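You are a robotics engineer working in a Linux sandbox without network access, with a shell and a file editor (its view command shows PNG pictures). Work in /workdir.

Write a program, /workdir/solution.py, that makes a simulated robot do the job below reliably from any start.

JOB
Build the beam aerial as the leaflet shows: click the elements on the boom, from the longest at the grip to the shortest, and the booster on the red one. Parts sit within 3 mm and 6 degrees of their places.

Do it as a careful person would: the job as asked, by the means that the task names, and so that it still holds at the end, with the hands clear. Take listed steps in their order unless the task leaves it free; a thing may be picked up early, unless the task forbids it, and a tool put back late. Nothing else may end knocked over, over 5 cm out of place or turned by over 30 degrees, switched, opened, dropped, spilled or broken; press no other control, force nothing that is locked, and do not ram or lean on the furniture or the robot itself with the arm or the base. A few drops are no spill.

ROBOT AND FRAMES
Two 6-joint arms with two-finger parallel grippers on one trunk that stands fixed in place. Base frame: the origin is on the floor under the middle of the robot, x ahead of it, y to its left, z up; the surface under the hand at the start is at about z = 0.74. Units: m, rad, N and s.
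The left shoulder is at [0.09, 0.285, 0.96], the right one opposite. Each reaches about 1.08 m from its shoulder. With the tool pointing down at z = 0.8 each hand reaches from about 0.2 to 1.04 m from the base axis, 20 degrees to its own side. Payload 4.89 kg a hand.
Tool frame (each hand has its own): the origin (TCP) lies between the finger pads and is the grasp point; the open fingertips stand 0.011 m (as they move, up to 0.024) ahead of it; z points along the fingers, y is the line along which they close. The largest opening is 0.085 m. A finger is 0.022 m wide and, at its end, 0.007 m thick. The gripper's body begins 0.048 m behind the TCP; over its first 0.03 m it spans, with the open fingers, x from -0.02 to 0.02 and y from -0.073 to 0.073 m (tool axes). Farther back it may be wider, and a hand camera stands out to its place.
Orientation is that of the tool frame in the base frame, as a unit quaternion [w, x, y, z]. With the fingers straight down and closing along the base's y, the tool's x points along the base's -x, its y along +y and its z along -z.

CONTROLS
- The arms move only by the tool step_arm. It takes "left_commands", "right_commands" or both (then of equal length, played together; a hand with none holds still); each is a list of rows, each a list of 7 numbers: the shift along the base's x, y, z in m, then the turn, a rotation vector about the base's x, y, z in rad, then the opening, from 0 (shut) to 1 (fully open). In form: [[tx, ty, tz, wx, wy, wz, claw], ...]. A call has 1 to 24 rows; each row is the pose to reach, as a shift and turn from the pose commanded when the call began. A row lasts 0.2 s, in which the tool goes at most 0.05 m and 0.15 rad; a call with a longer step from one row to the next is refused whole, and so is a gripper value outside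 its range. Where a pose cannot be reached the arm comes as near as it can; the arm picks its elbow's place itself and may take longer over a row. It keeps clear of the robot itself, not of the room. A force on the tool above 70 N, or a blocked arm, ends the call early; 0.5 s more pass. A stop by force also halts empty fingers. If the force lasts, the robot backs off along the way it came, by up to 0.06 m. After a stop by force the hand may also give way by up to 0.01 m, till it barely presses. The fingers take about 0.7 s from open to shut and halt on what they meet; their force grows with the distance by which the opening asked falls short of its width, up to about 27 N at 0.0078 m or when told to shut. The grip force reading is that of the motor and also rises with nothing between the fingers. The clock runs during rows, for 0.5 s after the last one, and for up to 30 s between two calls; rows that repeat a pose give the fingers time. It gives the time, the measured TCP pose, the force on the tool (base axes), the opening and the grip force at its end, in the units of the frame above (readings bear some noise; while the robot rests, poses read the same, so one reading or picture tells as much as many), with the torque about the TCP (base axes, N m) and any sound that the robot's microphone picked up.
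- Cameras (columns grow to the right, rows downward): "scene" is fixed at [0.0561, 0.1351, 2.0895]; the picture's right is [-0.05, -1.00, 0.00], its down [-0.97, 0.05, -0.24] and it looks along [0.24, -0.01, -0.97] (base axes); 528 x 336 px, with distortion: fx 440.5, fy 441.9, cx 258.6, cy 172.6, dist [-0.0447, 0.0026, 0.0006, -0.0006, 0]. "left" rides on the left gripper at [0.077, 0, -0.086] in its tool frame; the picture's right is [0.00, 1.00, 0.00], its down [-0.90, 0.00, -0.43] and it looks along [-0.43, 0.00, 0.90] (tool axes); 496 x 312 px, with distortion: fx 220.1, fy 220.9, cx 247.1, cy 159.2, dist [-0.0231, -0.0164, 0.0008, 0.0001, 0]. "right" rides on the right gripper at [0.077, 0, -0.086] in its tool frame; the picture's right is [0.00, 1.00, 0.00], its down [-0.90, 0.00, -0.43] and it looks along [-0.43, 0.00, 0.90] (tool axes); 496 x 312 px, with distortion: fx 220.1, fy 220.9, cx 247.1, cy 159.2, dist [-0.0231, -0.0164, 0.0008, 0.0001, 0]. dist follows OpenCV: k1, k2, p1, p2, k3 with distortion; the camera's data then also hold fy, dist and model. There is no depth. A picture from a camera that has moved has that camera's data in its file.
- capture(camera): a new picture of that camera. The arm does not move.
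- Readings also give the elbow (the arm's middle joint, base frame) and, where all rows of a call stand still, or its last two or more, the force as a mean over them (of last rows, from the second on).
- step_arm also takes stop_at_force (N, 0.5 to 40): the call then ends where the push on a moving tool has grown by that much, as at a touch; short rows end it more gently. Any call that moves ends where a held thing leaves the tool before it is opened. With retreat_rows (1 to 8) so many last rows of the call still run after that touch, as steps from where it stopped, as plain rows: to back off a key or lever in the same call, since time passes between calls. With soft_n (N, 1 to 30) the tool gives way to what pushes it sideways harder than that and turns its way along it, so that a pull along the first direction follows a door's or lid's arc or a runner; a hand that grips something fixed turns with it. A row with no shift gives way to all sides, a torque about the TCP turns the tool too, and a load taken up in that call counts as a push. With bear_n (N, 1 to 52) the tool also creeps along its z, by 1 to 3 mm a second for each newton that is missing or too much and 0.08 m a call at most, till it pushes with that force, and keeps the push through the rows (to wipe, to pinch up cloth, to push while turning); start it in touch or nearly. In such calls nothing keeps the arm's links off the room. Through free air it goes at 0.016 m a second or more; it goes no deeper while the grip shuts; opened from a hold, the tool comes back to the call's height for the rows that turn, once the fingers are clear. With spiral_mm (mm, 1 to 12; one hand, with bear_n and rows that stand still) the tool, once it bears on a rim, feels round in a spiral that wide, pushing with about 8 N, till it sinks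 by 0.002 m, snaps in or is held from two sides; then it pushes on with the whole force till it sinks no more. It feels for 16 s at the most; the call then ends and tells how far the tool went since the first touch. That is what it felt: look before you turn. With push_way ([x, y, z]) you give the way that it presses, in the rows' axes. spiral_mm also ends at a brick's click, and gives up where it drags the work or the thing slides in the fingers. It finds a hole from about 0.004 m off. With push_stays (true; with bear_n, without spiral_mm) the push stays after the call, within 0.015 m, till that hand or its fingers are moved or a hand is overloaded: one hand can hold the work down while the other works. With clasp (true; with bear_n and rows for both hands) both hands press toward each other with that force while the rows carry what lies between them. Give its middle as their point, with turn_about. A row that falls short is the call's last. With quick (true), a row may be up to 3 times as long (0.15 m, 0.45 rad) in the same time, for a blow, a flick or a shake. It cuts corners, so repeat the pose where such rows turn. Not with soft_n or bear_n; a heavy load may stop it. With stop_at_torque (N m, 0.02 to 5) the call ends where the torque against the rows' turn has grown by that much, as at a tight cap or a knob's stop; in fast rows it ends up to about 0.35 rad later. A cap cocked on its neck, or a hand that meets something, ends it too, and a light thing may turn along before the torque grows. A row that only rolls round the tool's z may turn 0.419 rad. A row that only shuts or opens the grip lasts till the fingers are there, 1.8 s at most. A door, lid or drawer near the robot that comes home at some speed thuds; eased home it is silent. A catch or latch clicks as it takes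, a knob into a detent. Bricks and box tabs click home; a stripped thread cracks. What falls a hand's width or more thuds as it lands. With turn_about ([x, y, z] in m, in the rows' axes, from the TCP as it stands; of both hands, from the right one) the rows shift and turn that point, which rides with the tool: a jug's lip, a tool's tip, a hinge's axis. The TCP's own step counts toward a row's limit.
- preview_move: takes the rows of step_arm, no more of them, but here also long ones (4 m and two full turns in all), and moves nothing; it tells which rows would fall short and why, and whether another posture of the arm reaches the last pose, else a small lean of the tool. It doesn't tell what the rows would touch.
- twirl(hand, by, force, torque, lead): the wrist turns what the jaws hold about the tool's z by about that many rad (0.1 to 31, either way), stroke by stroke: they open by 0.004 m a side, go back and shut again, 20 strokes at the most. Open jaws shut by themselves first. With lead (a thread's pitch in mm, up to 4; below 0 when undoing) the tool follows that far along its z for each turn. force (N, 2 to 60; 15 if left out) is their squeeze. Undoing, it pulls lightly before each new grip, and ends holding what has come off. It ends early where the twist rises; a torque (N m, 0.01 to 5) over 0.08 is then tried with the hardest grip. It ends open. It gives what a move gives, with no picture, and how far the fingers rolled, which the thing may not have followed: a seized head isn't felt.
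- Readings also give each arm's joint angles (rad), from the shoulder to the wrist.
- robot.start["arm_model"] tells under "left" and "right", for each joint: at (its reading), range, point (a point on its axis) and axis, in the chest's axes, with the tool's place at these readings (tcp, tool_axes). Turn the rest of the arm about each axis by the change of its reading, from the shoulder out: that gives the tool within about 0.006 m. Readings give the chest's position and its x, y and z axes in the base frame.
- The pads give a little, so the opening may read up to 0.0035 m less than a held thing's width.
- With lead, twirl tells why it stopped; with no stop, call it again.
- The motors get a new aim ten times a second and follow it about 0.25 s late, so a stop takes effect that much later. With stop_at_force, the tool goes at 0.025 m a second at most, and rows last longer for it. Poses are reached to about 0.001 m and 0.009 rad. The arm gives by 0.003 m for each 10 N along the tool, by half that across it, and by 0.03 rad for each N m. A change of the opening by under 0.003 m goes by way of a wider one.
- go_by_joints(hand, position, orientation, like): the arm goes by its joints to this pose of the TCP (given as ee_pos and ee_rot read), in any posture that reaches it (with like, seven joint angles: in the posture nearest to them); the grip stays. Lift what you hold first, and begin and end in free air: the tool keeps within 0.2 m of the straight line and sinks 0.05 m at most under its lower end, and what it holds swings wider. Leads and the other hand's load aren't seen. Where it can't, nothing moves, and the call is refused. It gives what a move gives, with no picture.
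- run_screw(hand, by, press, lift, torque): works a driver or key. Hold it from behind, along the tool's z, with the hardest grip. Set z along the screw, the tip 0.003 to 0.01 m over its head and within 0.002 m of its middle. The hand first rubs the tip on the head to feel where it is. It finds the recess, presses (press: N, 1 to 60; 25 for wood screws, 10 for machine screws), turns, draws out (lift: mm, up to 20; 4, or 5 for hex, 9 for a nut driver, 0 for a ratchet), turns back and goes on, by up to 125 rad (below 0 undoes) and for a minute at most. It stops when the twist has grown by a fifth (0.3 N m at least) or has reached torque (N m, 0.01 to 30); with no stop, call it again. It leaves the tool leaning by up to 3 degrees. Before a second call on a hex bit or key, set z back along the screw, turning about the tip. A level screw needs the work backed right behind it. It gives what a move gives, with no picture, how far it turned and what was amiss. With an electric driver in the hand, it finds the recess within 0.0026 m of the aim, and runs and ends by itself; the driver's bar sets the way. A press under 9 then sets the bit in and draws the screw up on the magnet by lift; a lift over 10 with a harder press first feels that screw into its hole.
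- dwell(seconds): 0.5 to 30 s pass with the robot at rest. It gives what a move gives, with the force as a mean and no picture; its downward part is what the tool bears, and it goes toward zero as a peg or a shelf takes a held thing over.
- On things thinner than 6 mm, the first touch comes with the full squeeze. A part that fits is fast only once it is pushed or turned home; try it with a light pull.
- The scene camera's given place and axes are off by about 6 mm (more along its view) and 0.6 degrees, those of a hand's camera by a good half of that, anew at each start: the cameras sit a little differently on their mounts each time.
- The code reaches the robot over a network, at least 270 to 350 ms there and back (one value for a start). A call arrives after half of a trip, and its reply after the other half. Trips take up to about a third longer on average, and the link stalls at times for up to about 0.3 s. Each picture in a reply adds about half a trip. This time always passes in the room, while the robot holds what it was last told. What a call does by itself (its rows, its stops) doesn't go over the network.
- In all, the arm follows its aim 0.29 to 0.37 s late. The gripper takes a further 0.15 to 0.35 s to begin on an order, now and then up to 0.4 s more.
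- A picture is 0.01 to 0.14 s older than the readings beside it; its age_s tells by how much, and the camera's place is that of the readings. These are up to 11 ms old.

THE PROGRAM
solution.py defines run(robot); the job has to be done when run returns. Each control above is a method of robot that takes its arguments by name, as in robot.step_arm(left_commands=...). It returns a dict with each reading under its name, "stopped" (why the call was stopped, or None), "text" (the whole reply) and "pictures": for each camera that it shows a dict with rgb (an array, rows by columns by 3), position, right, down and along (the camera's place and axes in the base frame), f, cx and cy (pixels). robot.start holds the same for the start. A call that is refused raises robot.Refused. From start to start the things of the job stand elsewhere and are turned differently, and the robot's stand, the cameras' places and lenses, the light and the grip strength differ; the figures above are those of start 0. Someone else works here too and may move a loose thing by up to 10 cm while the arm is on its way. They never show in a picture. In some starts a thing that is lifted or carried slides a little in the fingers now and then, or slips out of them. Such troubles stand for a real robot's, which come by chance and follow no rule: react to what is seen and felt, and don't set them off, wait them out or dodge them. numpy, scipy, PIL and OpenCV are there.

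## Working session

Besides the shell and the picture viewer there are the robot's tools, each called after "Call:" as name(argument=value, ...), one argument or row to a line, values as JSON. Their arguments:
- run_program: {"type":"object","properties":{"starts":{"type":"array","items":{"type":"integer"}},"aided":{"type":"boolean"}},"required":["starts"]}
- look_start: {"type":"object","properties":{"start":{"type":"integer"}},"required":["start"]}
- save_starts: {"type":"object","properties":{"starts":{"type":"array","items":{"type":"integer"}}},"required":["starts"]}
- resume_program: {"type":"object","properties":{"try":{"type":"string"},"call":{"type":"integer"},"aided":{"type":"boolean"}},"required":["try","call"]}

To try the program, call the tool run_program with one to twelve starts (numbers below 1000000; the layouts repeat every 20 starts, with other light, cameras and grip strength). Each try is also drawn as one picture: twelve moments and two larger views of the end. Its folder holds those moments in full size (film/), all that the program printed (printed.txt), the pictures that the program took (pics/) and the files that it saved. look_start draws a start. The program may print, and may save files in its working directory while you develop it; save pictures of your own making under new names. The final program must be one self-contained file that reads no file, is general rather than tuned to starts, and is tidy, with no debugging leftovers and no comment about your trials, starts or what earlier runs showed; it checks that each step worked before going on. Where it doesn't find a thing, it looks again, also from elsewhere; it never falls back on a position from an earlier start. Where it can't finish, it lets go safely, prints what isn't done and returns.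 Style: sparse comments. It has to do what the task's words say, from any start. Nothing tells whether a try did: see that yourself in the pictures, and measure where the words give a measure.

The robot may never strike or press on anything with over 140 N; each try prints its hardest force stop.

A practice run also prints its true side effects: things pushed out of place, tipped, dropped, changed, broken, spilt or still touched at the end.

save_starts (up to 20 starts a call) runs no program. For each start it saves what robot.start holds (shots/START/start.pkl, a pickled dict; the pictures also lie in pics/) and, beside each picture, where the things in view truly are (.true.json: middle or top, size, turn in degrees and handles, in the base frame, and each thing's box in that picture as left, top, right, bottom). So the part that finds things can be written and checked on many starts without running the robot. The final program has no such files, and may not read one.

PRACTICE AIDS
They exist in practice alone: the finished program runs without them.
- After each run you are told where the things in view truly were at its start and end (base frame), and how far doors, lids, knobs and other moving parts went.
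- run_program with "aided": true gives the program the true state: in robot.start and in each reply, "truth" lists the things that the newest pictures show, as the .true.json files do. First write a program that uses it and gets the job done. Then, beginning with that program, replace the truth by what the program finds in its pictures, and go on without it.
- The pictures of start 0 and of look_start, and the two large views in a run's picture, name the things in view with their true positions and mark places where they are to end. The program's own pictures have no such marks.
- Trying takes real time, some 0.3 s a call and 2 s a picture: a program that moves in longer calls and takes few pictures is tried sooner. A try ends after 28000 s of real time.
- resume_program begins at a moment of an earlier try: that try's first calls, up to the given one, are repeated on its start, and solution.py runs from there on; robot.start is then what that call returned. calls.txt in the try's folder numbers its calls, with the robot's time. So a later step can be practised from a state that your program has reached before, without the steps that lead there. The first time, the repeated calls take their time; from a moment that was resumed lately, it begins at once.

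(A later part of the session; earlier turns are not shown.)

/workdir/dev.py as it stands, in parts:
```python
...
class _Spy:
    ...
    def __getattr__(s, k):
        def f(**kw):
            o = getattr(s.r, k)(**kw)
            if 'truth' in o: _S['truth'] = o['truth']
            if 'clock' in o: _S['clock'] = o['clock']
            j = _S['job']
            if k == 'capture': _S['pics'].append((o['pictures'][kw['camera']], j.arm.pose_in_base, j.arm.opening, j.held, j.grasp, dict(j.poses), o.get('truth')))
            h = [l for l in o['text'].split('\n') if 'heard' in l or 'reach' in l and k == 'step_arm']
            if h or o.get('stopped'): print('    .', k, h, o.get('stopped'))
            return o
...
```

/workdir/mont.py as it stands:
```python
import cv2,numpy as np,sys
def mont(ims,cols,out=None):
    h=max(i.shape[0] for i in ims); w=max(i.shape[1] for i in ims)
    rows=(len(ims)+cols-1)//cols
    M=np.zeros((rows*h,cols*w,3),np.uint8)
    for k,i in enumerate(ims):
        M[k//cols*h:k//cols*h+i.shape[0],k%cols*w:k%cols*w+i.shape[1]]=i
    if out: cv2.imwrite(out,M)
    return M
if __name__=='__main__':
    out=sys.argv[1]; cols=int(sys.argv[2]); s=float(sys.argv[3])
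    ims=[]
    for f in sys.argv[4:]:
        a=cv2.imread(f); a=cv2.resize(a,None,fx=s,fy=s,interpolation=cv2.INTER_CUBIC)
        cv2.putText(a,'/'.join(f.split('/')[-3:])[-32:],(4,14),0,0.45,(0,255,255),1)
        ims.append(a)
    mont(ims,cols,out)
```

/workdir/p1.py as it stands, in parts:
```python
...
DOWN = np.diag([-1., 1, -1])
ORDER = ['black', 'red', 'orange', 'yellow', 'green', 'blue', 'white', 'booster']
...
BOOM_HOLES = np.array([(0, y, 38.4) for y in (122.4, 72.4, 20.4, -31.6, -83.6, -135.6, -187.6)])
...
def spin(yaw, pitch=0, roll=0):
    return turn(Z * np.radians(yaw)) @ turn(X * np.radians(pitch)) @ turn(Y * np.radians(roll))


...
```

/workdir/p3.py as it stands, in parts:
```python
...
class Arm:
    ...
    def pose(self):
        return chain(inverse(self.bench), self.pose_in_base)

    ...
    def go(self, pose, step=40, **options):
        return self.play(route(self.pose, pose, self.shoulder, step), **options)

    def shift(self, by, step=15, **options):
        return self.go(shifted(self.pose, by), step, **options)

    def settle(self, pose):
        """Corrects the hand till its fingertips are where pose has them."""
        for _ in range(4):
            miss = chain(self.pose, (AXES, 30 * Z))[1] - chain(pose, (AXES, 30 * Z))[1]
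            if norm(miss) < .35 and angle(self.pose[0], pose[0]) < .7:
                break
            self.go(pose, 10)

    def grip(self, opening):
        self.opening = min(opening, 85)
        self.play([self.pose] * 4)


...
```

Call:
run_program(
  starts=[14,5,10],
  aided=true,
)

```text
start 14: the program crashed; ended at 774 s after 535 calls; force stops 0; side effects: none; picture: runs/010_start14/film.png
truly, at the start (base frame, m): black element middle [0.461, 0.025, 0.753], turned -178.0 degrees; red element middle [0.38, 0.214, 0.766], turned -90.0 degrees; orange element middle [0.38, -0.046, 0.764], turned -90.0 degrees; yellow element middle [0.303, 0.257, 0.753], turned -80.0 degrees; green element middle [0.38, 0.11, 0.764], turned -90.0 degrees; blue element middle [0.38, 0.006, 0.764], turned -90.0 degrees; white element middle [0.38, 0.162, 0.764], turned -90.0 degrees; signal booster middle [0.394, -0.159, 0.754], turned 96.0 degrees; leaflet middle [0.736, 0.11, 0.873], turned -110.0 degrees; aerial boom middle [0.54, 0.113, 0.771], turned -90.0 degrees; green plug middle [0.504, -0.3, 0.746], turned -90.0 degrees; green plug middle [0.504, -0.352, 0.746], turned -90.0 degrees; green lead middle [0.38, -0.326, 0.743]; black plug middle [0.502, -0.412, 0.746], turned -90.0 degrees
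truly, at the end (base frame, m): black element middle [0.54, 0.235, 0.782], turned -90.0 degrees; red element middle [0.541, 0.186, 0.783], turned -90.0 degrees; orange element middle [0.54, 0.133, 0.782], turned -90.0 degrees; yellow element middle [0.54, 0.081, 0.782], turned -90.0 degrees; green element middle [0.54, 0.029, 0.782], turned -90.0 degrees; blue element middle [0.54, -0.023, 0.782], turned -90.0 degrees; white element middle [0.54, -0.075, 0.782], turned -90.0 degrees; signal booster middle [0.541, 0.186, 0.807], turned -89.0 degrees; aerial boom middle [0.54, 0.113, 0.771], turned -90.0 degrees; leaflet middle [0.736, 0.11, 0.873], turned -110.0 degrees; black plug middle [0.502, -0.464, 0.746], turned -90.0 degrees; black plug middle [0.502, -0.412, 0.746], turned -90.0 degrees; green plug middle [0.504, -0.352, 0.746], turned -90.0 degrees; black lead middle [0.38, -0.438, 0.743]; green plug middle [0.504, -0.3, 0.746], turned -90.0 degrees; green lead middle [0.38, -0.326, 0.743]
False [ 0.6 -0.1 -0.6] None
    . step_arm [] stopped in row 7 (left hand): the force on the tool changed by as much as was asked; the commanded pose now lies on the row's line, as far along as the tool got
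[582s p68] pressed 2.5 False [-0.1 -0.2  1.3] stopped in row 7 (left hand): the force on the tool changed by as much as was asked; the commanded pose now lies on the row's line, as far along as the tool got
[585s p68] pressed 2.2 False [-2.2  2.3 15.8] None
[601s p71] inspect white 5 [0.18 0.14 0.23] [   0.5 -184.3   48.5] [  90   -4 -143] ERR [32.1 -0.2 24.4] 109
[618s p76] search white [(86, array([ -35., -186.,   25.]))]
[633s p79] inspect white 117 [0.7  0.58 0.79] [ -30.2 -185.2   19. ] [ 83 -33  -8] ERR [-0.1  0.3 -1. ] 0
[633s p79] seat white cost 0.8 w 17.8 12.0 lean 34 0 to [   0. -188.   38.] [90  0  0] out [ 0.  0. 40.]
[639s p80] hover 0.67
[657s p80] gripped 18.0 17.8 [ 0.4 -0.2 26.1] [ 0.   0.  27.2]
[665s p81] in hand 57 57 [-1.7  0.   2.2] 3.0 [   0.8 -188.2   67. ] [90  3  0] ERR [ 0.4  0.4 -1.6] 3
[676s p81] entered 2.1 False [ 0.6  0.6 -0.4] None
    . step_arm ['heard: snap'] None
[678s p81] pressed -0.7 True [-1.1  1.8  3.3] None
[694s p84] inspect white 102 [0.66 0.66 0.6 ] [   0.3 -188.1   38.6] [90  0  1] ERR [-0.2 -0.4 -1.1] 1
[705s p87] inspect booster 52 [0.37 0.33 0.42] [-146.  -264.5   13.2] [-85  -2  92] ERR [ 0.1 -0.3 -1.1] 2
[705s p87] seat booster cost 4.9 w 37.6 12.0 lean 40 52 to [ 0. 72. 58.] [-90   0   0] out [ 0.  0. 40.]
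[712s p88] hover 0.35
[731s p88] gripped 38.2 37.6 [ 9.1 -0.2 27.7] [ 8.9  0.  27.2]
[740s p89] in hand 21 20 [1.8 0.  1.1] 0.7 [-0.4 72.3 87.6] [-90   0  -1] ERR [ 0.1 -1.  -1. ] -1
[751s p89] entered 2.0 False [-0.8 -0.9  0.6] None
    . step_arm ['heard: snap, pop'] None
[754s p89] pressed -0.4 True [-1.  -0.6  7.9] None
[770s p92] inspect booster 93 [0.48 0.48 0.5 ] [ 1.  73.5 59.4] [-90   1   1] ERR [-0.5  0.  -0.2] 1
Not done: []
Traceback (most recent call last):
  File "solution.py", line 1132, in run
    if j: pickle.dump((_S['pics'], j.mount, j.arm.bench, j.white), open('log.pkl', 'wb'))
          ~~~~~~~~~~~^^^^^^^^^^^^^^^^^^^^^^^^^^^^^^^^^^^^^^^^^^^^^^^^^^^^^^^^^^^^^^^^^^^^
_pickle.PicklingError: Can't pickle <class '<run_path>.Grasp'>: import of module '<run_path>' failed

start 5: the program crashed; ended at 587 s after 332 calls; force stops 0; side effects: none; picture: runs/010_start5/film.png
truly, at the start (base frame, m): black element middle [0.434, 0.122, 0.753], turned -92.0 degrees; red element middle [0.48, 0.264, 0.766], turned -90.0 degrees; orange element middle [0.48, 0.004, 0.764], turned -90.0 degrees; yellow element middle [0.54, 0.312, 0.753], turned -78.0 degrees; green element middle [0.48, 0.16, 0.764], turned -90.0 degrees; blue element middle [0.54, 0.039, 0.749], turned 112.0 degrees; white element middle [0.48, 0.212, 0.764], turned -90.0 degrees; signal booster middle [0.457, -0.111, 0.754], turned 95.0 degrees; aerial boom middle [0.64, 0.163, 0.771], turned -90.0 degrees; leaflet middle [0.774, 0.274, 0.873], turned -88.0 degrees; green plug middle [0.604, -0.25, 0.746], turned -90.0 degrees; green lead middle [0.48, -0.276, 0.743]; green plug middle [0.604, -0.302, 0.746], turned -90.0 degrees
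truly, at the end (base frame, m): black element middle [0.641, 0.286, 0.781], turned -90.0 degrees; red element middle [0.48, 0.264, 0.766], turned -90.0 degrees; orange element middle [0.48, 0.004, 0.764], turned -90.0 degrees; yellow element middle [0.54, 0.312, 0.753], turned -78.0 degrees; green element middle [0.48, 0.16, 0.764], turned -90.0 degrees; blue element middle [0.54, 0.039, 0.749], turned 112.0 degrees; white element middle [0.48, 0.212, 0.764], turned -90.0 degrees; signal booster middle [0.457, -0.111, 0.754], turned 95.0 degrees; leaflet middle [0.784, 0.273, 0.873], turned -88.0 degrees; aerial boom middle [0.639, 0.163, 0.782], turned -91.0 degrees; black lead middle [0.48, -0.388, 0.743]; black plug middle [0.602, -0.414, 0.746], turned -90.0 degrees; black plug middle [0.602, -0.362, 0.746], turned -90.0 degrees; green plug middle [0.604, -0.302, 0.746], turned -90.0 degrees; green lead middle [0.48, -0.276, 0.743]; green plug middle [0.604, -0.25, 0.746], turned -90.0 degrees
 121.2  68.6] [90  3  0] ERR [-1.9  0.3  0.9] 2
    . step_arm [] stopped in row 8 (left hand): the force on the tool changed by as much as was asked; the commanded pose now lies on the row's line, as far along as the tool got
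[554s p63] entered 10.8 False [-1.4  1.1  2.8] stopped in row 8 (left hand): the force on the tool changed by as much as was asked; the commanded pose now lies on the row's line, as far along as the tool got
    . step_arm [] stopped in row 2 (left hand): it sank and bears again, or is held from two sides; the commanded pose is now the measured one
[560s p63] spiral 1.0 clock: 559.9
left_ee_pos: [0.6384, 0.2849, 0.805]
left_ee_rot: [0.023, -0.001, 1.0, -0.004]
left_ft_force: [-0.1, -0.5, 2.3]
left_mean force: [-0.47, 0.86, 6.4]
left_moment: [-0.06, 0.02, 0.0]
left_finger_gap: 0.0179
left_finger_force: 37.0
left_joint angles: [-0.002, 0.501, 0.0, 1.904, 2.452, 1.562, 0.0]
left_elbow: [0.2657, 0.4122, 1.333]
right_ee_pos: [0.4993, -0.4516, 1.1213]
right_ee_rot: [0.0, 0.0, 1.0, 0.0]
right_ft_force: [0.4, 0.7, 0.5]
right_mean force: [-0.03, 0.01, -0.05]
right_moment: [0.0, 0.0, -0.02]
right_finger_gap: 0.0852
right_finger_force: 0.1
right_joint angles: [-0.38, -0.171, 0.0, 1.782, 1.611, 1.571, -0.382]
right_elbow: [-0.0034, -0.3869, 1.3787]
left joints allow a turn about the tool's z of: [2.967, -2.967]
the left tool went since the first touch: [-0.0019, -0.0009, -0.0093]
chest position: [-0.0003, 0.0, 0.96]
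chest axes: [[1.0, 0.0, 0.0], [0.0, 1.0, 0.0], [0.0, 0.0, 1.0]]
stopped in row 2 (left hand): it sank and bears again, or is held from two sides; the commanded pose is now the measured one
[562s p63] pressed 0.5 False [-2.5 -0.3  8.9] None
[564s p63] pressed 0.2 False [-1.5  1.6 20.7] None
[583s p66] inspect black 109 [0.64 0.54 0.52] [  1.2 122.7  38.1] [90  1  5] ERR [ 0.4  0.  -0.7] -1
Not done: ['black', 'red', 'orange', 'yellow', 'green', 'blue', 'white', 'booster']
Traceback (most recent call last):
  File "solution.py", line 1132, in run
    if j: pickle.dump((_S['pics'], j.mount, j.arm.bench, j.white), open('log.pkl', 'wb'))
          ~~~~~~~~~~~^^^^^^^^^^^^^^^^^^^^^^^^^^^^^^^^^^^^^^^^^^^^^^^^^^^^^^^^^^^^^^^^^^^^
_pickle.PicklingError: Can't pickle <class '<run_path>.Grasp'>: import of module '<run_path>' failed

start 10: the program crashed; ended at 1083 s after 718 calls; force stops 0; side effects: none; picture: runs/010_start10/film.png
truly, at the start (base frame, m): black element middle [0.461, 0.049, 0.753], turned -3.0 degrees; red element middle [0.38, 0.214, 0.766], turned -90.0 degrees; orange element middle [0.461, -0.086, 0.753], turned 84.0 degrees; yellow element middle [0.468, 0.317, 0.753], turned -151.0 degrees; green element middle [0.38, 0.11, 0.764], turned -90.0 degrees; blue element middle [0.329, 0.026, 0.753], turned -91.0 degrees; white element middle [0.38, 0.162, 0.764], turned -90.0 degrees; signal booster middle [0.356, -0.174, 0.757], turned 81.0 degrees; aerial boom middle [0.54, 0.113, 0.771], turned -90.0 degrees; green plug middle [0.504, -0.3, 0.746], turned -90.0 degrees; green plug middle [0.504, -0.352, 0.746], turned -90.0 degrees; leaflet middle [0.789, 0.078, 0.873], turned -94.0 degrees; green lead middle [0.38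, -0.326, 0.743]; black plug middle [0.502, -0.412, 0.746], turned -90.0 degrees
truly, at the end (base frame, m): black element middle [0.54, 0.235, 0.782], turned 90.0 degrees; red element middle [0.54, 0.185, 0.784], turned -90.0 degrees; orange element middle [0.54, 0.133, 0.782], turned 90.0 degrees; yellow element middle [0.54, 0.081, 0.782], turned -90.0 degrees; green element middle [0.54, 0.029, 0.782], turned -90.0 degrees; blue element middle [0.54, -0.023, 0.782], turned -90.0 degrees; white element middle [0.54, -0.075, 0.782], turned -90.0 degrees; signal booster middle [0.54, 0.185, 0.807], turned 90.0 degrees; aerial boom middle [0.54, 0.113, 0.771], turned -90.0 degrees; leaflet middle [0.789, 0.078, 0.873], turned -94.0 degrees; black plug middle [0.502, -0.464, 0.746], turned -90.0 degrees; black plug middle [0.502, -0.412, 0.746], turned -90.0 degrees; green plug middle [0.504, -0.352, 0.746], turned -90.0 degrees; black lead middle [0.38, -0.438, 0.743]; green plug middle [0.504, -0.3, 0.746], turned -90.0 degrees; green lead middle [0.38, -0.326, 0.743]
p93] inspect booster 27 [0.2  0.16 0.21] [-182.7 -291.7   19.3] [ 84 -10   0] ERR [-0.5 -4.8  9.5] 10
[788s p105] search booster [(51, array([181., 164.,  12.])), (43, array([161., -97.,  20.])), (43, array([170., 147.,  25.]))]
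[788s p105] inspect booster 0 [] [191.  163.3  16.7] [  -1    1 -117] ERR [367.4 450.6  -3.9] 117
[838s p117] search booster [(42, array([170., 146.,  25.])), (40, array([163., -96.,  18.])), (24, array([192., -94.,  21.]))]
[838s p117] inspect booster 0 [] [166.2 145.6  35.3] [  1   3 160] ERR [351.8 433.1  11.1] 159
[887s p129] search booster [(21, array([196., 144.,  29.])), (20, array([192., -94.,  22.])), (17, array([-213., -427.,   12.]))]
[887s p129] inspect booster 0 [] [197.8 142.7  18. ] [167   2  12] ERR [379.5 430.5   8.2] 12
[935s p141] search booster [(43, array([160., -96.,  20.])), (23, array([202., 168.,  36.])), (21, array([194., -95.,  21.]))]
[935s p141] inspect booster 0 [] [164.2 -96.9  10. ] [-96  22  -1] ERR [344.8 190.6  -0.2] 22
the booster part wasn't found
[962s p146] search booster [(46, array([-183., -291.,   31.])), (31, array([-218., -315.,   12.])), (18, array([-208., -413.,   27.]))]
[984s p149] inspect booster 29 [0.18 0.19 0.23] [-185.3 -302.7   29.4] [82 -7 86] ERR [-0.9 -8.6 12.8] 86
[1001s p154] search booster [(70, array([-183., -287.,   19.]))]
[1015s p157] inspect booster 69 [0.35 0.33 0.39] [-183.3 -285.7    9.6] [81 -2 -4] ERR [-0.   0.6 -0.1] 4
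[1015s p157] seat booster cost 0.1 w 27.6 12.0 lean 4 0 to [ 0. 72. 58.] [90  0  0] out [ 0.  0. 40.]
[1024s p158] hover 0.4
[1042s p158] gripped 27.9 27.6 [-1.   0.2 26.4] [ 0.   0.  26.5]
[1051s p159] in hand 57 37 [ 1.5  0.  -0.8] 4.2 [-1.2 72.8 87.7] [90  4  0] ERR [-0.6 -0.2  1. ] 3
    . step_arm ['heard: snap'] None
[1063s p159] entered 1.6 True [-3.3  0.9  0.5] None
[1079s p162] inspect booster 82 [0.49 0.51 0.46] [ 0.9 72.9 59.5] [90 -1 -1] ERR [-0.   0.7 -0.2] 1
Not done: []
Traceback (most recent call last):
  File "solution.py", line 1132, in run
    if j: pickle.dump((_S['pics'], j.mount, j.arm.bench, j.white), open('log.pkl', 'wb'))
          ~~~~~~~~~~~^^^^^^^^^^^^^^^^^^^^^^^^^^^^^^^^^^^^^^^^^^^^^^^^^^^^^^^^^^^^^^^^^^^^
_pickle.PicklingError: Can't pickle <class '<run_path>.Grasp'>: import of module '<run_path>' failed
```

```bash
cd /workdir && cat > lg.sh <<'E'
grep -v '^left\|^right\|^chest\|^ *File\|^Traceback' $1/printed.txt | sed 's/stopped in row [0-9]* (left hand): //; s/; the commanded pose.*//; s/the force on the tool changed by as much as was asked/FORCE/; s/  */ /g; s/array//g' | grep -v '^ . step_arm \[\] FORCE' | cut -c1-170
E
sh lg.sh runs/010_start5 | head -70; ls runs/010_start5
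```

```text
[42s p11] search black [(87, ([-208., -41., 18.]))]
[42s p11] search red [(117, ([-160., 101., 32.]))]
[42s p11] search orange [(98, ([-160., -159., 29.]))]
[42s p11] search yellow [(116, ([-98., 149., 18.]))]
[42s p11] search green [(104, ([-160., -3., 29.]))]
[42s p11] search blue [(87, ([ -98., -128., 8.]))]
[42s p11] search white [(98, ([-160., 49., 29.]))]
[42s p11] search booster [(66, ([-182., -279., 12.])), (31, ([45., 44., 32.]))]
[82s p14] inspect black 100 [0.48 0.52 0.53] [-206.1 -41. 10.6] [ 88 -13 1] ERR [-0.5 0.2 -0.2] 0
[82s p14] seat black cost 0.1 w 17.8 12.0 lean 13 0 to [ 0. 122. 38.] [90 0 0] out [ 0. 0. 40.]
[89s p15] hover 0.55
[108s p15] gripped 17.9 17.8 [ 0.3 0.1 27. ] [ 0. 0. 27.2]
[117s p16] in hand 55 54 [ 3. 0. -6.6] 1.8 [ -3. 123.3 75.2] [90 2 0] ERR [-3.7 0.4 6.5] 1
[120s p17] in hand 43 41 [ 3. 0. -0.9] 7.1 [ -3.6 122. 69.4] [90 7 0] ERR [-7.1 0.1 6.7] 6
[123s p18] in hand 50 46 [-2.7 0. 1.6] 5.7 [ 4.5 122.6 67.5] [90 -6 0] ERR [-4.6 -0.3 4.8] -3
[133s p18] entered 15.7 False [ 1.1 -1. 3.3] FORCE
[151s p18] spiral 10.7 clock: 151.0
the left tool went since the first touch: [0.0034, 0.0048, -0.0043]
[154s p18] pressed 10.9 False [0.8 0.5 3.2] FORCE
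[156s p18] pressed 11.2 False [1.8 1.6 2.4] FORCE
[175s p21] inspect black 18 [0.19 0.35 0.15] [ 1.8 122.6 47.2] [ 89 -1 175] ERR [-7. -4.1 -1.5] 173
[191s p26] search black [(80, ([ 8., 128., 52.])), (-2, ([-280., 120., -4.])), (-4, ([-280., 33., -3.]))]
[212s p29] inspect black 113 [0.62 0.55 0.56] [ 9.5 127.6 43.6] [89 -1 1] ERR [ 0.7 0.7 -0.1] 0
[212s p29] seat black cost 0.0 w 17.8 12.0 lean 2 0 to [ 0. 122. 38.] [90 0 0] out [ 0. 0. 40.]
[218s p30] hover 0.61
[238s p30] gripped 17.9 17.8 [ 1.2 -0.5 26.6] [ 0. 0. 27.2]
[245s p31] in hand 45 32 [ 8.1 0. -8.4] 9.4 [ -8.4 122.2 76.2] [90 9 0] ERR [-7.8 0.3 7.4] 8
[248s p32] in hand 43 43 [ 1.1 0. -0.9] 0.7 [ -1. 123.3 69.6] [90 1 0] ERR [-9.8 0.3 7.9] -9
[258s p32] entered 15.8 False [0.3 0.8 1.8] FORCE
[276s p32] spiral 15.8 clock: 275.9
the left tool went since the first touch: [0.0002, -0.0038, 0.0003]
[278s p32] pressed 16.3 False [1.1 0.6 2.4] FORCE
[281s p32] pressed 16.3 False [ 0.1 -0.2 2.7] FORCE
[299s p35] inspect black 18 [0.14 0.16 0.38] [ 1.1 127.2 48.7] [ 89 0 -124] ERR [-7.8 7.1 0.1] 116
[316s p40] search black [(73, ([ 9., 119., 52.])), (-3, ([-280., 33., -2.]))]
[334s p43] inspect black 117 [0.62 0.51 0.59] [ 9.4 118.4 44.2] [89 -1 8] ERR [ 0.5 0.8 -0.6] 0
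[334s p43] seat black cost 0.0 w 17.8 12.0 lean 8 0 to [ 0. 122. 38.] [90 0 0] out [ 0. 0. 40.]
[341s p44] hover 0.6
[360s p44] gripped 17.9 17.8 [-0.6 0.1 27.3] [ 0. 0. 27.2]
[367s p45] in hand 48 35 [ 7.9 0. -8.9] 5.3 [ -6.9 122.8 77.6] [90 6 0] ERR [-7.5 -0.2 8.8] 6
[370s p46] in hand 43 33 [0.1 0. 0.4] 3.8 [ -0.3 122.1 68.4] [90 4 0] ERR [-8. 0.1 6.7] -2
[380s p46] entered 15.0 False [0.1 1.1 3.2] FORCE
[398s p46] spiral 14.7 clock: 397.7
the left tool went since the first touch: [-0.0015, 0.0002, -0.0003]
[400s p46] pressed 15.1 False [ 0.1 -0.7 2.7] FORCE
[403s p46] pressed 15.1 False [-0.3 0.2 2.7] FORCE
[421s p49] inspect black 57 [0.4 0.39 0.36] [ -0.4 122.6 43.6] [91 -1 5] ERR [-9.2 -0.1 -1.1] -1
[433s p52] inspect black 68 [0.42 0.41 0.38] [ 2.3 124.2 55.3] [ 91 -1 -171] ERR [-6.5 0.8 5.6] 165
[444s p55] inspect black 78 [0.46 0.5 0.4 ] [ 3.9 122.7 43.6] [91 -1 5] ERR [-4.9 0. -1.1] -1
[444s p55] aside black cost 0.2 w 17.8 12.0 lean 5 0 to [-85. 60. 11.] [0 0 0] out [ 0. 0. 40.]
[452s p56] hover 0.46
[471s p56] gripped 17.9 17.8 [-0.6 0. 27.1] [ 0. 0. 27.2]
[480s p57] in hand 51 45 [-4.8 0. -0.4] 1.2 [-85.6 56.1 42.6] [0 1 0] ERR [-0.4 0.1 -0.2] 0
[483s p58] in hand 51 50 [-0.1 0. 0.2] 0.0 [-85.9 58.7 41.3] [0 0 0] ERR [ 0.3 -0.2 -0.4] -2
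[506s p61] inspect black 68 [0.39 0.44 0.44] [-84.3 60.5 10.8] [ 1 1 -1] ERR [-0.2 0.5 0. ] 1
[506s p61] seat black cost 0.2 w 17.8 12.0 lean 1 0 to [ 0. 122. 38.] [90 0 0] out [ 0. 0. 40.]
[514s p62] hover 0.35
[534s p62] gripped 17.9 17.8 [-0.1 0.2 26.5] [ 0. 0. 27.2]
[543s p63] in hand 52 48 [ 1.5 0. -0.7] 3.4 [ -1.3 121.2 68.6] [90 3 0] ERR [-1.9 0.3 0.9] 2
[554s p63] entered 10.8 False [-1.4 1.1 2.8] FORCE
 . step_arm [] it sank and bears again, or is held from two sides
[560s p63] spiral 1.0 clock: 559.9
the left tool went since the first touch: [-0.0019, -0.0009, -0.0093]
it sank and bears again, or is held from two sides
[562s p63] pressed 0.5 False [-2.5 -0.3 8.9] None
[564s p63] pressed 0.2 False [-1.5 1.6 20.7] None
[583s p66] inspect black 109 [0.64 0.54 0.52] [ 1.2 122.7 38.1] [90 1 5] ERR [ 0.4 0. -0.7] -1
Not done: ['black', 'red', 'orange', 'yellow', 'green', 'blue', 'white', 'booster']
 if j: pickle.dump((_S['pics'], j.mount, j.arm.bench, j.white), open('log.pkl', 'wb'))
calls.txt
film
film.png
log.pkl
pics
printed.txt
solution.py
```

View /workdir/runs/010_start5/film.png

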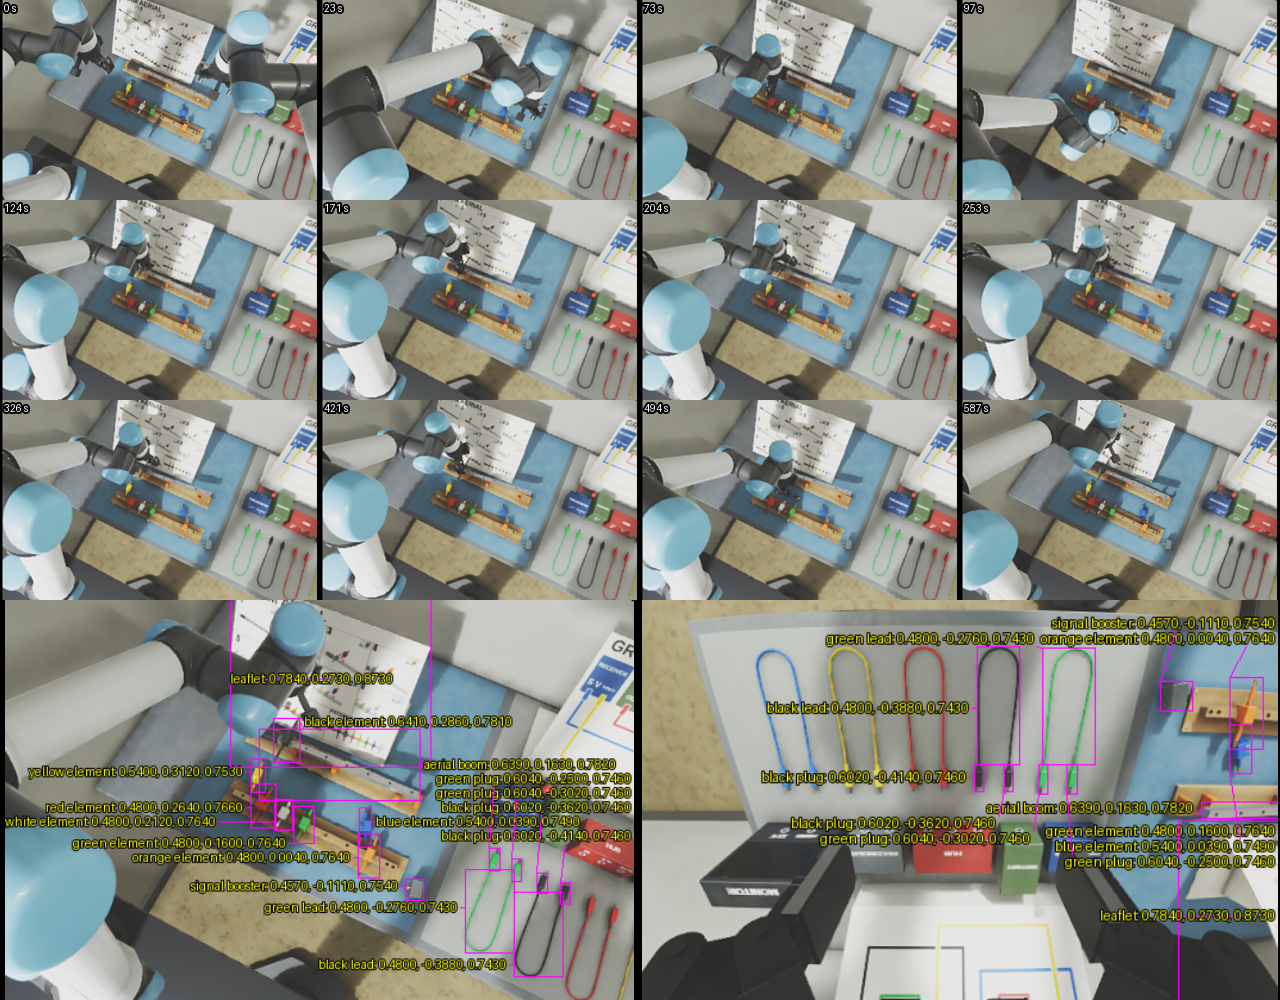

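```bash
cd /workdir && ls runs/010_start5/pics | sed -n '1,8p'; python - <<'E'
import glob,cv2
from mont import mont
f=sorted(glob.glob('runs/010_start5/pics/*left.png'));print(len(f))
g=sorted(glob.glob('runs/010_start14/pics/*left.png'))
k=len(f)-66
mont([cv2.imread(f[i-1+k]) for i in (16,19,29,50,54,57,63,65,66)]+[cv2.imread(g[i-1+k]) for i in (68,81,89)],3,'v/a.png')
E
sh lg.sh runs/010_start14 | sed -n '9,200p' | grep -v 'hover\|seat' | head -75
```

```text
000_left.json
000_left.png
000_right.json
000_right.png
000_scene.json
000_scene.png
004_left.json
004_left.png
67
[79s p14] inspect black 137 [0.64 0.63 0.62] [-78.4 -87.4 10.1] [ 2 0 -1] ERR [ 0.1 0.3 -0.5] 1
[101s p15] gripped 18.0 17.8 [ 0.1 -0.1 27.1] [ 0. 0. 27.2]
[111s p16] in hand 24 24 [-1.3 0. 0.7] 0.7 [ 3.6 123.3 66.5] [90 -1 0] ERR [ 1.2 -0. -2.1] 1
[119s p16] entered 3.6 False [4.1 0.3 0.6] None
 . step_arm ['heard: snap'] None
[122s p16] pressed -0.7 True [2.1 0.9 5.9] None
[140s p19] inspect black 78 [0.48 0.48 0.41] [ -0.3 122.6 38.4] [90 0 -1] ERR [-0.7 0.2 -1.2] 1
[151s p22] inspect red 106 [0.54 0.53 0.52] [-159.7 101.4 21.7] [90 0 1] ERR [-0.1 0.1 0.1] 1
[175s p23] gripped 24.0 24.0 [ 0.4 0.4 27.2] [ 0. 0. 26.8]
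[183s p24] in hand 46 46 [ 0.4 0. -0.6] 0.0 [-0.4 72.8 68.2] [90 0 0] ERR [-0.8 -0.6 -0.4] -1
[194s p24] entered 1.9 False [0.6 0.5 0.3] None
 . step_arm ['heard: snap'] FORCE
[196s p24] pressed 0.8 True [-0.9 0.3 0.9] FORCE
[214s p27] inspect red 126 [0.62 0.6 0.59] [ 0.6 72.1 38.5] [90 0 1] ERR [ 0.2 -0.2 -1.1] 1
[226s p30] inspect orange 110 [0.67 0.6 0.57] [-159.8 -158.5 21.3] [90 0 0] ERR [-0.3 0.2 -0.3] 0
[252s p31] gripped 18.1 17.8 [ 0.5 -0.2 26.2] [ 0. 0. 27.2]
[260s p32] in hand 64 64 [-0.8 0. 0.3] 0.0 [ 0.4 18.8 68.6] [90 0 0] ERR [-0.1 -0.6 -1. ] 0
[271s p32] entered 2.4 False [ 0.5 0.2 -0.3] None
 . step_arm ['heard: snap'] None
[274s p32] pressed 0.0 True [-2.5 0.2 5.7] None
[290s p35] inspect orange 114 [0.7 0.62 0.58] [ 0.2 20.5 38.5] [90 0 0] ERR [-0.2 0.2 -1.1] 0
[314s p38] inspect yellow 85 [0.46 0.51 0.58] [-237.1 144.7 10.3] [100 0 0] ERR [-0.4 0.4 -0.3] 0
[335s p39] gripped 18.1 17.8 [-0.5 -0.1 27.7] [ 0. 0. 27.2]
[343s p40] in hand 46 46 [-0. 0. -1.1] 2.5 [ 0.8 -33.8 69.2] [90 2 0] ERR [ 0.4 -0.2 -1.4] 1
[355s p40] entered 1.4 False [ 0.2 0. -0.3] None
 . step_arm ['heard: snap'] None
[357s p40] pressed 0.0 True [-1.5 1.4 7.1] None
[373s p43] inspect yellow 100 [0.64 0.58 0.52] [ 0.1 -31.4 38.4] [90 0 1] ERR [-0.4 0.2 -1.2] 1
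[384s p46] inspect green 99 [0.58 0.58 0.61] [-160.3 -2.5 21.8] [90 0 -1] ERR [-0.8 0.1 0.2] 1
[406s p47] gripped 18.0 17.8 [-0.2 -0.2 27. ] [ 0. 0. 27.2]
[414s p48] in hand 44 38 [ 4.2 0. -3.9] 5.8 [ -4.7 -83.6 71. ] [90 6 0] ERR [-4.9 -0. 3.4] 6
[416s p49] in hand 39 35 [-4.7 0. 4.4] 6.4 [ 4.7 -83.4 65.1] [90 -6 0] ERR [-0.1 0.2 -0.5] 0
[419s p50] in hand 44 44 [0.1 0. 0.1] 0.2 [ 0.3 -83.7 68.2] [90 0 0] ERR [-0.2 -0.1 -0.4] 0
[431s p50] entered 1.4 False [-0.5 -0.3 0.3] None
 . step_arm ['heard: snap'] None
[433s p50] pressed 0.0 True [-1.2 -0.5 4.9] None
[449s p53] inspect green 93 [0.57 0.57 0.55] [ 0.4 -83.2 38.4] [90 0 -1] ERR [-0.1 0.4 -1.2] 1
[460s p56] inspect blue 104 [0.58 0.61 0.64] [-160.1 -106.4 21.4] [90 0 0] ERR [-0.6 0.3 -0.2] 0
[483s p57] gripped 17.8 17.8 [-0.2 -0. 27.9] [ 0. 0. 27.2]
[491s p58] in hand 75 75 [-1.2 0. 0.4] 1.3 [ 1.7 -136.2 66. ] [90 -2 0] ERR [ 0.2 0.5 -1.6] 2
[501s p58] entered 2.7 False [2.6 0.5 0.5] None
 . step_arm ['heard: snap'] None
[503s p58] pressed -0.4 True [ 0.5 -0.2 6.3] None
[519s p61] inspect blue 93 [0.66 0.62 0.53] [ -0. -135.6 38. ] [90 0 0] ERR [-0.5 0. -1.6] 0
[530s p64] inspect white 102 [0.56 0.72 0.75] [-160. 49.6 21.4] [90 0 -1] ERR [-0.4 0.3 -0.2] 1
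[554s p65] gripped 18.2 17.8 [-0.5 -0.2 26.8] [ 0. 0. 27.2]
[563s p66] in hand 28 24 [-4.5 0. 4.6] 0.3 [ 3.8 -187.6 63.1] [90 0 0] ERR [ 4.3 0. -5.5] -1
[566s p67] in hand 34 32 [-2.3 0. 2.3] 1.1 [ 3.3 -187.4 65.9] [90 -1 0] ERR [ 6.8 0.2 -7.7] 0
[568s p68] in hand 32 29 [-1.5 0. 1.5] 0.4 [ 0.9 -187.2 67. ] [90 0 0] ERR [ 7.4 0.4 -9.6] -1
[580s p68] entered 2.6 False [ 0.6 -0.1 -0.6] None
[582s p68] pressed 2.5 False [-0.1 -0.2 1.3] FORCE
[585s p68] pressed 2.2 False [-2.2 2.3 15.8] None
[601s p71] inspect white 5 [0.18 0.14 0.23] [ 0.5 -184.3 48.5] [ 90 -4 -143] ERR [32.1 -0.2 24.4] 109
[618s p76] search white [(86, ([ -35., -186., 25.]))]
[633s p79] inspect white 117 [0.7 0.58 0.79] [ -30.2 -185.2 19. ] [ 83 -33 -8] ERR [-0.1 0.3 -1. ] 0
[657s p80] gripped 18.0 17.8 [ 0.4 -0.2 26.1] [ 0. 0. 27.2]
[665s p81] in hand 57 57 [-1.7 0. 2.2] 3.0 [ 0.8 -188.2 67. ] [90 3 0] ERR [ 0.4 0.4 -1.6] 3
[676s p81] entered 2.1 False [ 0.6 0.6 -0.4] None
 . step_arm ['heard: snap'] None
[678s p81] pressed -0.7 True [-1.1 1.8 3.3] None
[694s p84] inspect white 102 [0.66 0.66 0.6 ] [ 0.3 -188.1 38.6] [90 0 1] ERR [-0.2 -0.4 -1.1] 1
[705s p87] inspect booster 52 [0.37 0.33 0.42] [-146. -264.5 13.2] [-85 -2 92] ERR [ 0.1 -0.3 -1.1] 2
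[731s p88] gripped 38.2 37.6 [ 9.1 -0.2 27.7] [ 8.9 0. 27.2]
[740s p89] in hand 21 20 [1.8 0. 1.1] 0.7 [-0.4 72.3 87.6] [-90 0 -1] ERR [ 0.1 -1. -1. ] -1
[751s p89] entered 2.0 False [-0.8 -0.9 0.6] None
 . step_arm ['heard: snap, pop'] None
[754s p89] pressed -0.4 True [-1. -0.6 7.9] None
[770s p92] inspect booster 93 [0.48 0.48 0.5 ] [ 1. 73.5 59.4] [-90 1 1] ERR [-0.5 0. -0.2] 1
Not done: []
 if j: pickle.dump((_S['pics'], j.mount, j.arm.bench, j.white), open('log.pkl', 'wb'))
 ~~~~~~~~~~~^^^^^^^^^^^^^^^^^^^^^^^^^^^^^^^^^^^^^^^^^^^^^^^^^^^^^^^^^^^^^^^^^^^^
_pickle.PicklingError: Can't pickle <class '<run_path>.Grasp'>: import of module '<run_path>' failed
```

View /workdir/v/a.png

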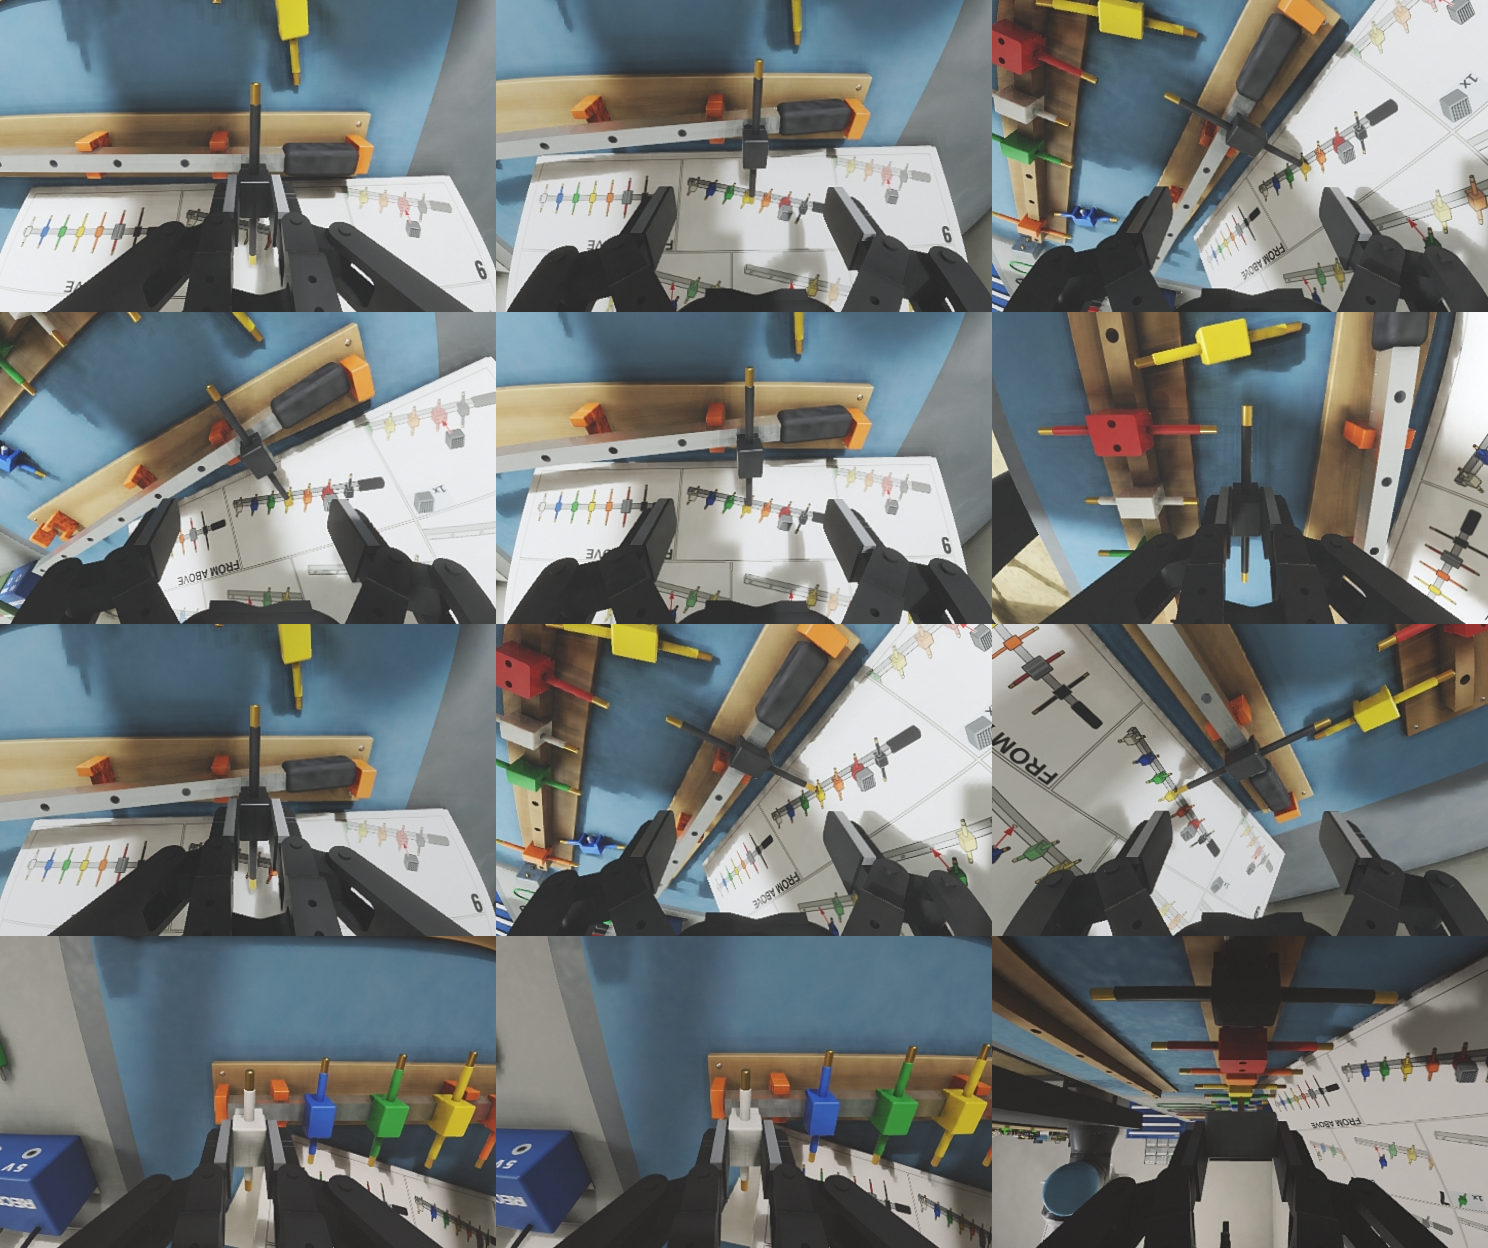

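```bash
cd /workdir && sed -i "s/j.held, j.grasp, dict/j.held, j.grasp and tuple(j.grasp), dict/" dev.py; tail -2 runs/010_start14/calls.txt | cut -c1-200; cat > x1.py <<'E'

def run(robot):
    np.set_printoptions(suppress=True, linewidth=200)
    arm=Arm(robot,'left');arm.bench=(AXES,np.array([540.,113,740]))
    def st(tag):
        r=robot.dwell(seconds=.6);h=[l for l in (arm.reply['text']+'\n'+r['text']).split('\n') if 'heard' in l];arm.reply=r
        print(tag,arm.pose[1].round(1),np.round(r['left_mean force'],1),np.round(r['left_moment'],2),h);return h
    def tr(n):
        r=robot.capture(camera='left');print([(t['name'][:5],t['centre'],t['tilt']) for t in r['truth'] if any(k in t['name'] for k in n)])
    def nudge(v,R=AXES,**kw):
        arm.reply=robot.step_arm(left_commands=[[*(np.array(v)/1000),*Rotation.from_matrix(R).as_rotvec(),arm.opening/85]]*2,**kw)
    arm.opening=0
    if robot.start['clock']<5:
        Arm(robot,'right').go((DOWN, np.array([500., -450, 1120])))
        arm.go((DOWN,np.array([0,122,100.])));arm.go((DOWN,np.array([0,122,64.])),10);arm.settle((DOWN,np.array([0,122,64.])))
        for k in range(16):
            nudge((0,0,-.6));st(k)
        arm.shift(40*Z);tr(['boom'])
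        arm.go((DOWN,np.array([0,-110,120.])));arm.go((DOWN,np.array([0,-110,60.])),2,stop_at_force=5);st('down')
        arm.go((DOWN,np.array([0,-110,60.])),2,stop_at_force=8);st('down');arm.shift(40*Z);tr(['boom'])
        arm.go((DOWN,np.array([0,-188,100.])));arm.go((DOWN,np.array([0,-188,64.])),10)
        for k in range(12):
            nudge((0,0,-.7));st(k)
        arm.shift(40*Z);tr(['boom'])
    else:
        arm.go((DOWN,np.array([0,72.4,160.])));tr(['red','boost','boom']);arm.go((DOWN,np.array([0,72.4,108.])),10)
        for k in range(9):
            nudge((0,0,-.7));st(k)
        arm.shift(40*Z);tr(['red','boost','boom'])
        for name,v,R in (('orange',(.5,0,0),AXES),('yellow',(0,.5,0),AXES),('green',(0,0,0),spin(0,0,1.5)),('blue',(0,0,0),spin(1.5)),('white',(0,0,.5),AXES)):
            p=BOOM_HOLES[ORDER.index(name)]+27.2*Z;arm.opening=30
            arm.go((DOWN,p+60*Z));arm.go((DOWN,p),5);arm.settle((DOWN,p));arm.grip(0);st(name)
            for k in range(7):
                nudge(v,R)
                if st(k): break
            arm.grip(30);st('open');arm.shift(60*Z);tr([name,'boom'])
E
cat p1.py p2.py p3.py x1.py > solution.py
```

```text
534 770.7 s capture
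535 773.7 s step_arm
```

Call:
run_program(
  starts=[14],
  aided=true,
)

```text
start 14: the program ran to its end; ended at 116 s after 77 calls; force stops 0; side effects: none; picture: runs/011_start14/film.png
truly, at the start (base frame, m): black element middle [0.461, 0.025, 0.753], turned -178.0 degrees; red element middle [0.38, 0.214, 0.766], turned -90.0 degrees; orange element middle [0.38, -0.046, 0.764], turned -90.0 degrees; yellow element middle [0.303, 0.257, 0.753], turned -80.0 degrees; green element middle [0.38, 0.11, 0.764], turned -90.0 degrees; blue element middle [0.38, 0.006, 0.764], turned -90.0 degrees; white element middle [0.38, 0.162, 0.764], turned -90.0 degrees; signal booster middle [0.394, -0.159, 0.754], turned 96.0 degrees; leaflet middle [0.736, 0.11, 0.873], turned -110.0 degrees; aerial boom middle [0.54, 0.113, 0.771], turned -90.0 degrees; green plug middle [0.504, -0.3, 0.746], turned -90.0 degrees; green plug middle [0.504, -0.352, 0.746], turned -90.0 degrees; green lead middle [0.38, -0.326, 0.743]; black plug middle [0.502, -0.412, 0.746], turned -90.0 degrees
truly, at the end (base frame, m): black element middle [0.461, 0.025, 0.753], turned -178.0 degrees; orange element middle [0.38, -0.046, 0.764], turned -90.0 degrees; green element middle [0.38, 0.11, 0.764], turned -90.0 degrees; blue element middle [0.38, 0.006, 0.764], turned -90.0 degrees; signal booster middle [0.394, -0.159, 0.754], turned 96.0 degrees; aerial boom middle [0.54, 0.113, 0.771], turned -90.0 degrees; green plug middle [0.504, -0.3, 0.746], turned -90.0 degrees; leaflet middle [0.736, 0.11, 0.873], turned -110.0 degrees; green plug middle [0.504, -0.352, 0.746], turned -90.0 degrees; green lead middle [0.38, -0.326, 0.743]; black plug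 middle [0.502, -0.412, 0.746], turned -90.0 degrees; black plug middle [0.502, -0.464, 0.746], turned -90.0 degrees; black lead middle [0.38, -0.438, 0.743]; wiring chart middle [0.829, -0.49, 0.903], turned -90.0 degrees
0 [  0.2 122.3  63.4] [-0.1 -0.1  0. ] [0.   0.03 0.01] []
1 [  0.2 122.3  62.9] [-0.1 -0.2  0.8] [ 0.02 -0.03  0.  ] []
2 [  0.2 122.3  62.9] [-0.3  0.4  2.8] [-0.01  0.   -0.04] []
3 [  0.2 122.3  62.9] [-0.3  0.   3. ] [0.01 0.02 0.01] []
4 [  0.2 122.3  62.8] [-0.8  0.5  5.3] [-0.03  0.01 -0.03] []
5 [  0.2 122.3  62.8] [-0.8  0.6  5.3] [-0.01  0.02  0.02] []
6 [  0.3 122.9  62.2] [-1.7  2.1  6.2] [ 0.04  0.04 -0.01] []
7 [  0.3 122.9  62.2] [-1.3  2.2  6.6] [ 0.05  0.06 -0.05] []
8 [  0.3 122.9  62.1] [-1.8  0.6  8. ] [-0.02  0.05 -0.01] []
9 [  0.3 122.9  62.1] [-0.8  2.6 10.3] [0.04 0.02 0.  ] []
10 [  0.3 122.9  62.1] [-1.5  2.9 12.9] [ 0.05  0.04 -0.03] []
11 [  0.3 122.9  62.1] [-1.3  3.2 12.6] [0.01 0.06 0.02] []
12 [  0.4 122.9  62. ] [-3.5  1.4 15.6] [-0.05  0.1   0.04] []
13 [  0.4 122.9  62. ] [-3.9  1.3 15.5] [-0.05  0.08  0.  ] []
14 [  0.4 122.9  62. ] [-4.1  1.3 17.9] [-0.07  0.11  0.01] []
15 [  0.4 122.9  61.9] [-4.2  1.3 18. ] [-0.03  0.13 -0.07] []
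[('aeria', [0.54, 0.113, 0.771], 0)]
down [  -0.8 -110.1   62.8] [-1.   0.7  4.3] [ 0.01 -0.01  0.01] []
down [  -0.6 -110.6   63. ] [ 0.  -0.1  0.2] [ 0.04 -0.03  0.02] []
[('aeria', [0.54, 0.113, 0.771], 0)]
0 [   0.  -187.6   62.8] [-0.   0.2  0. ] [-0.03  0.01  0.  ] []
1 [   0.8 -188.1   62.7] [-0.6  1.1  2.6] [ 0.02 -0.05  0.  ] []
2 [   0.8 -188.1   62.7] [-0.8  0.8  2.6] [0.05 0.01 0.02] []
3 [  -0.2 -188.3   62.7] [1.5 0.4 2.6] [ 0.01 -0.07 -0.01] []
4 [  -0.2 -188.3   62.7] [-0.1  0.8  5.1] [ 0.05  0.   -0.01] []
5 [  -0.2 -188.3   62.7] [-0.9  1.3  7.2] [0.02 0.05 0.02] []
6 [  -0.1 -188.2   62.7] [-3.1 -0.   9.5] [0.02 0.06 0.06] []
7 [  -0.1 -188.2   62.7] [-3.2  0.1  9.3] [0.02 0.04 0.07] []
8 [  -0.1 -188.3   62.6] [-3.7  0.  11.2] [0.03 0.09 0.02] []
9 [  -0.1 -188.3   62.5] [-4.   0.6 13.8] [0.06 0.11 0.03] []
10 [  -0.1 -188.3   62.5] [-3.8  0.2 13.7] [0.04 0.11 0.08] []
11 [  -0.1 -188.4   62.4] [-4.6  1.  16.1] [0.09 0.05 0.02] []
[('aeria', [0.54, 0.113, 0.771], 0)]
```

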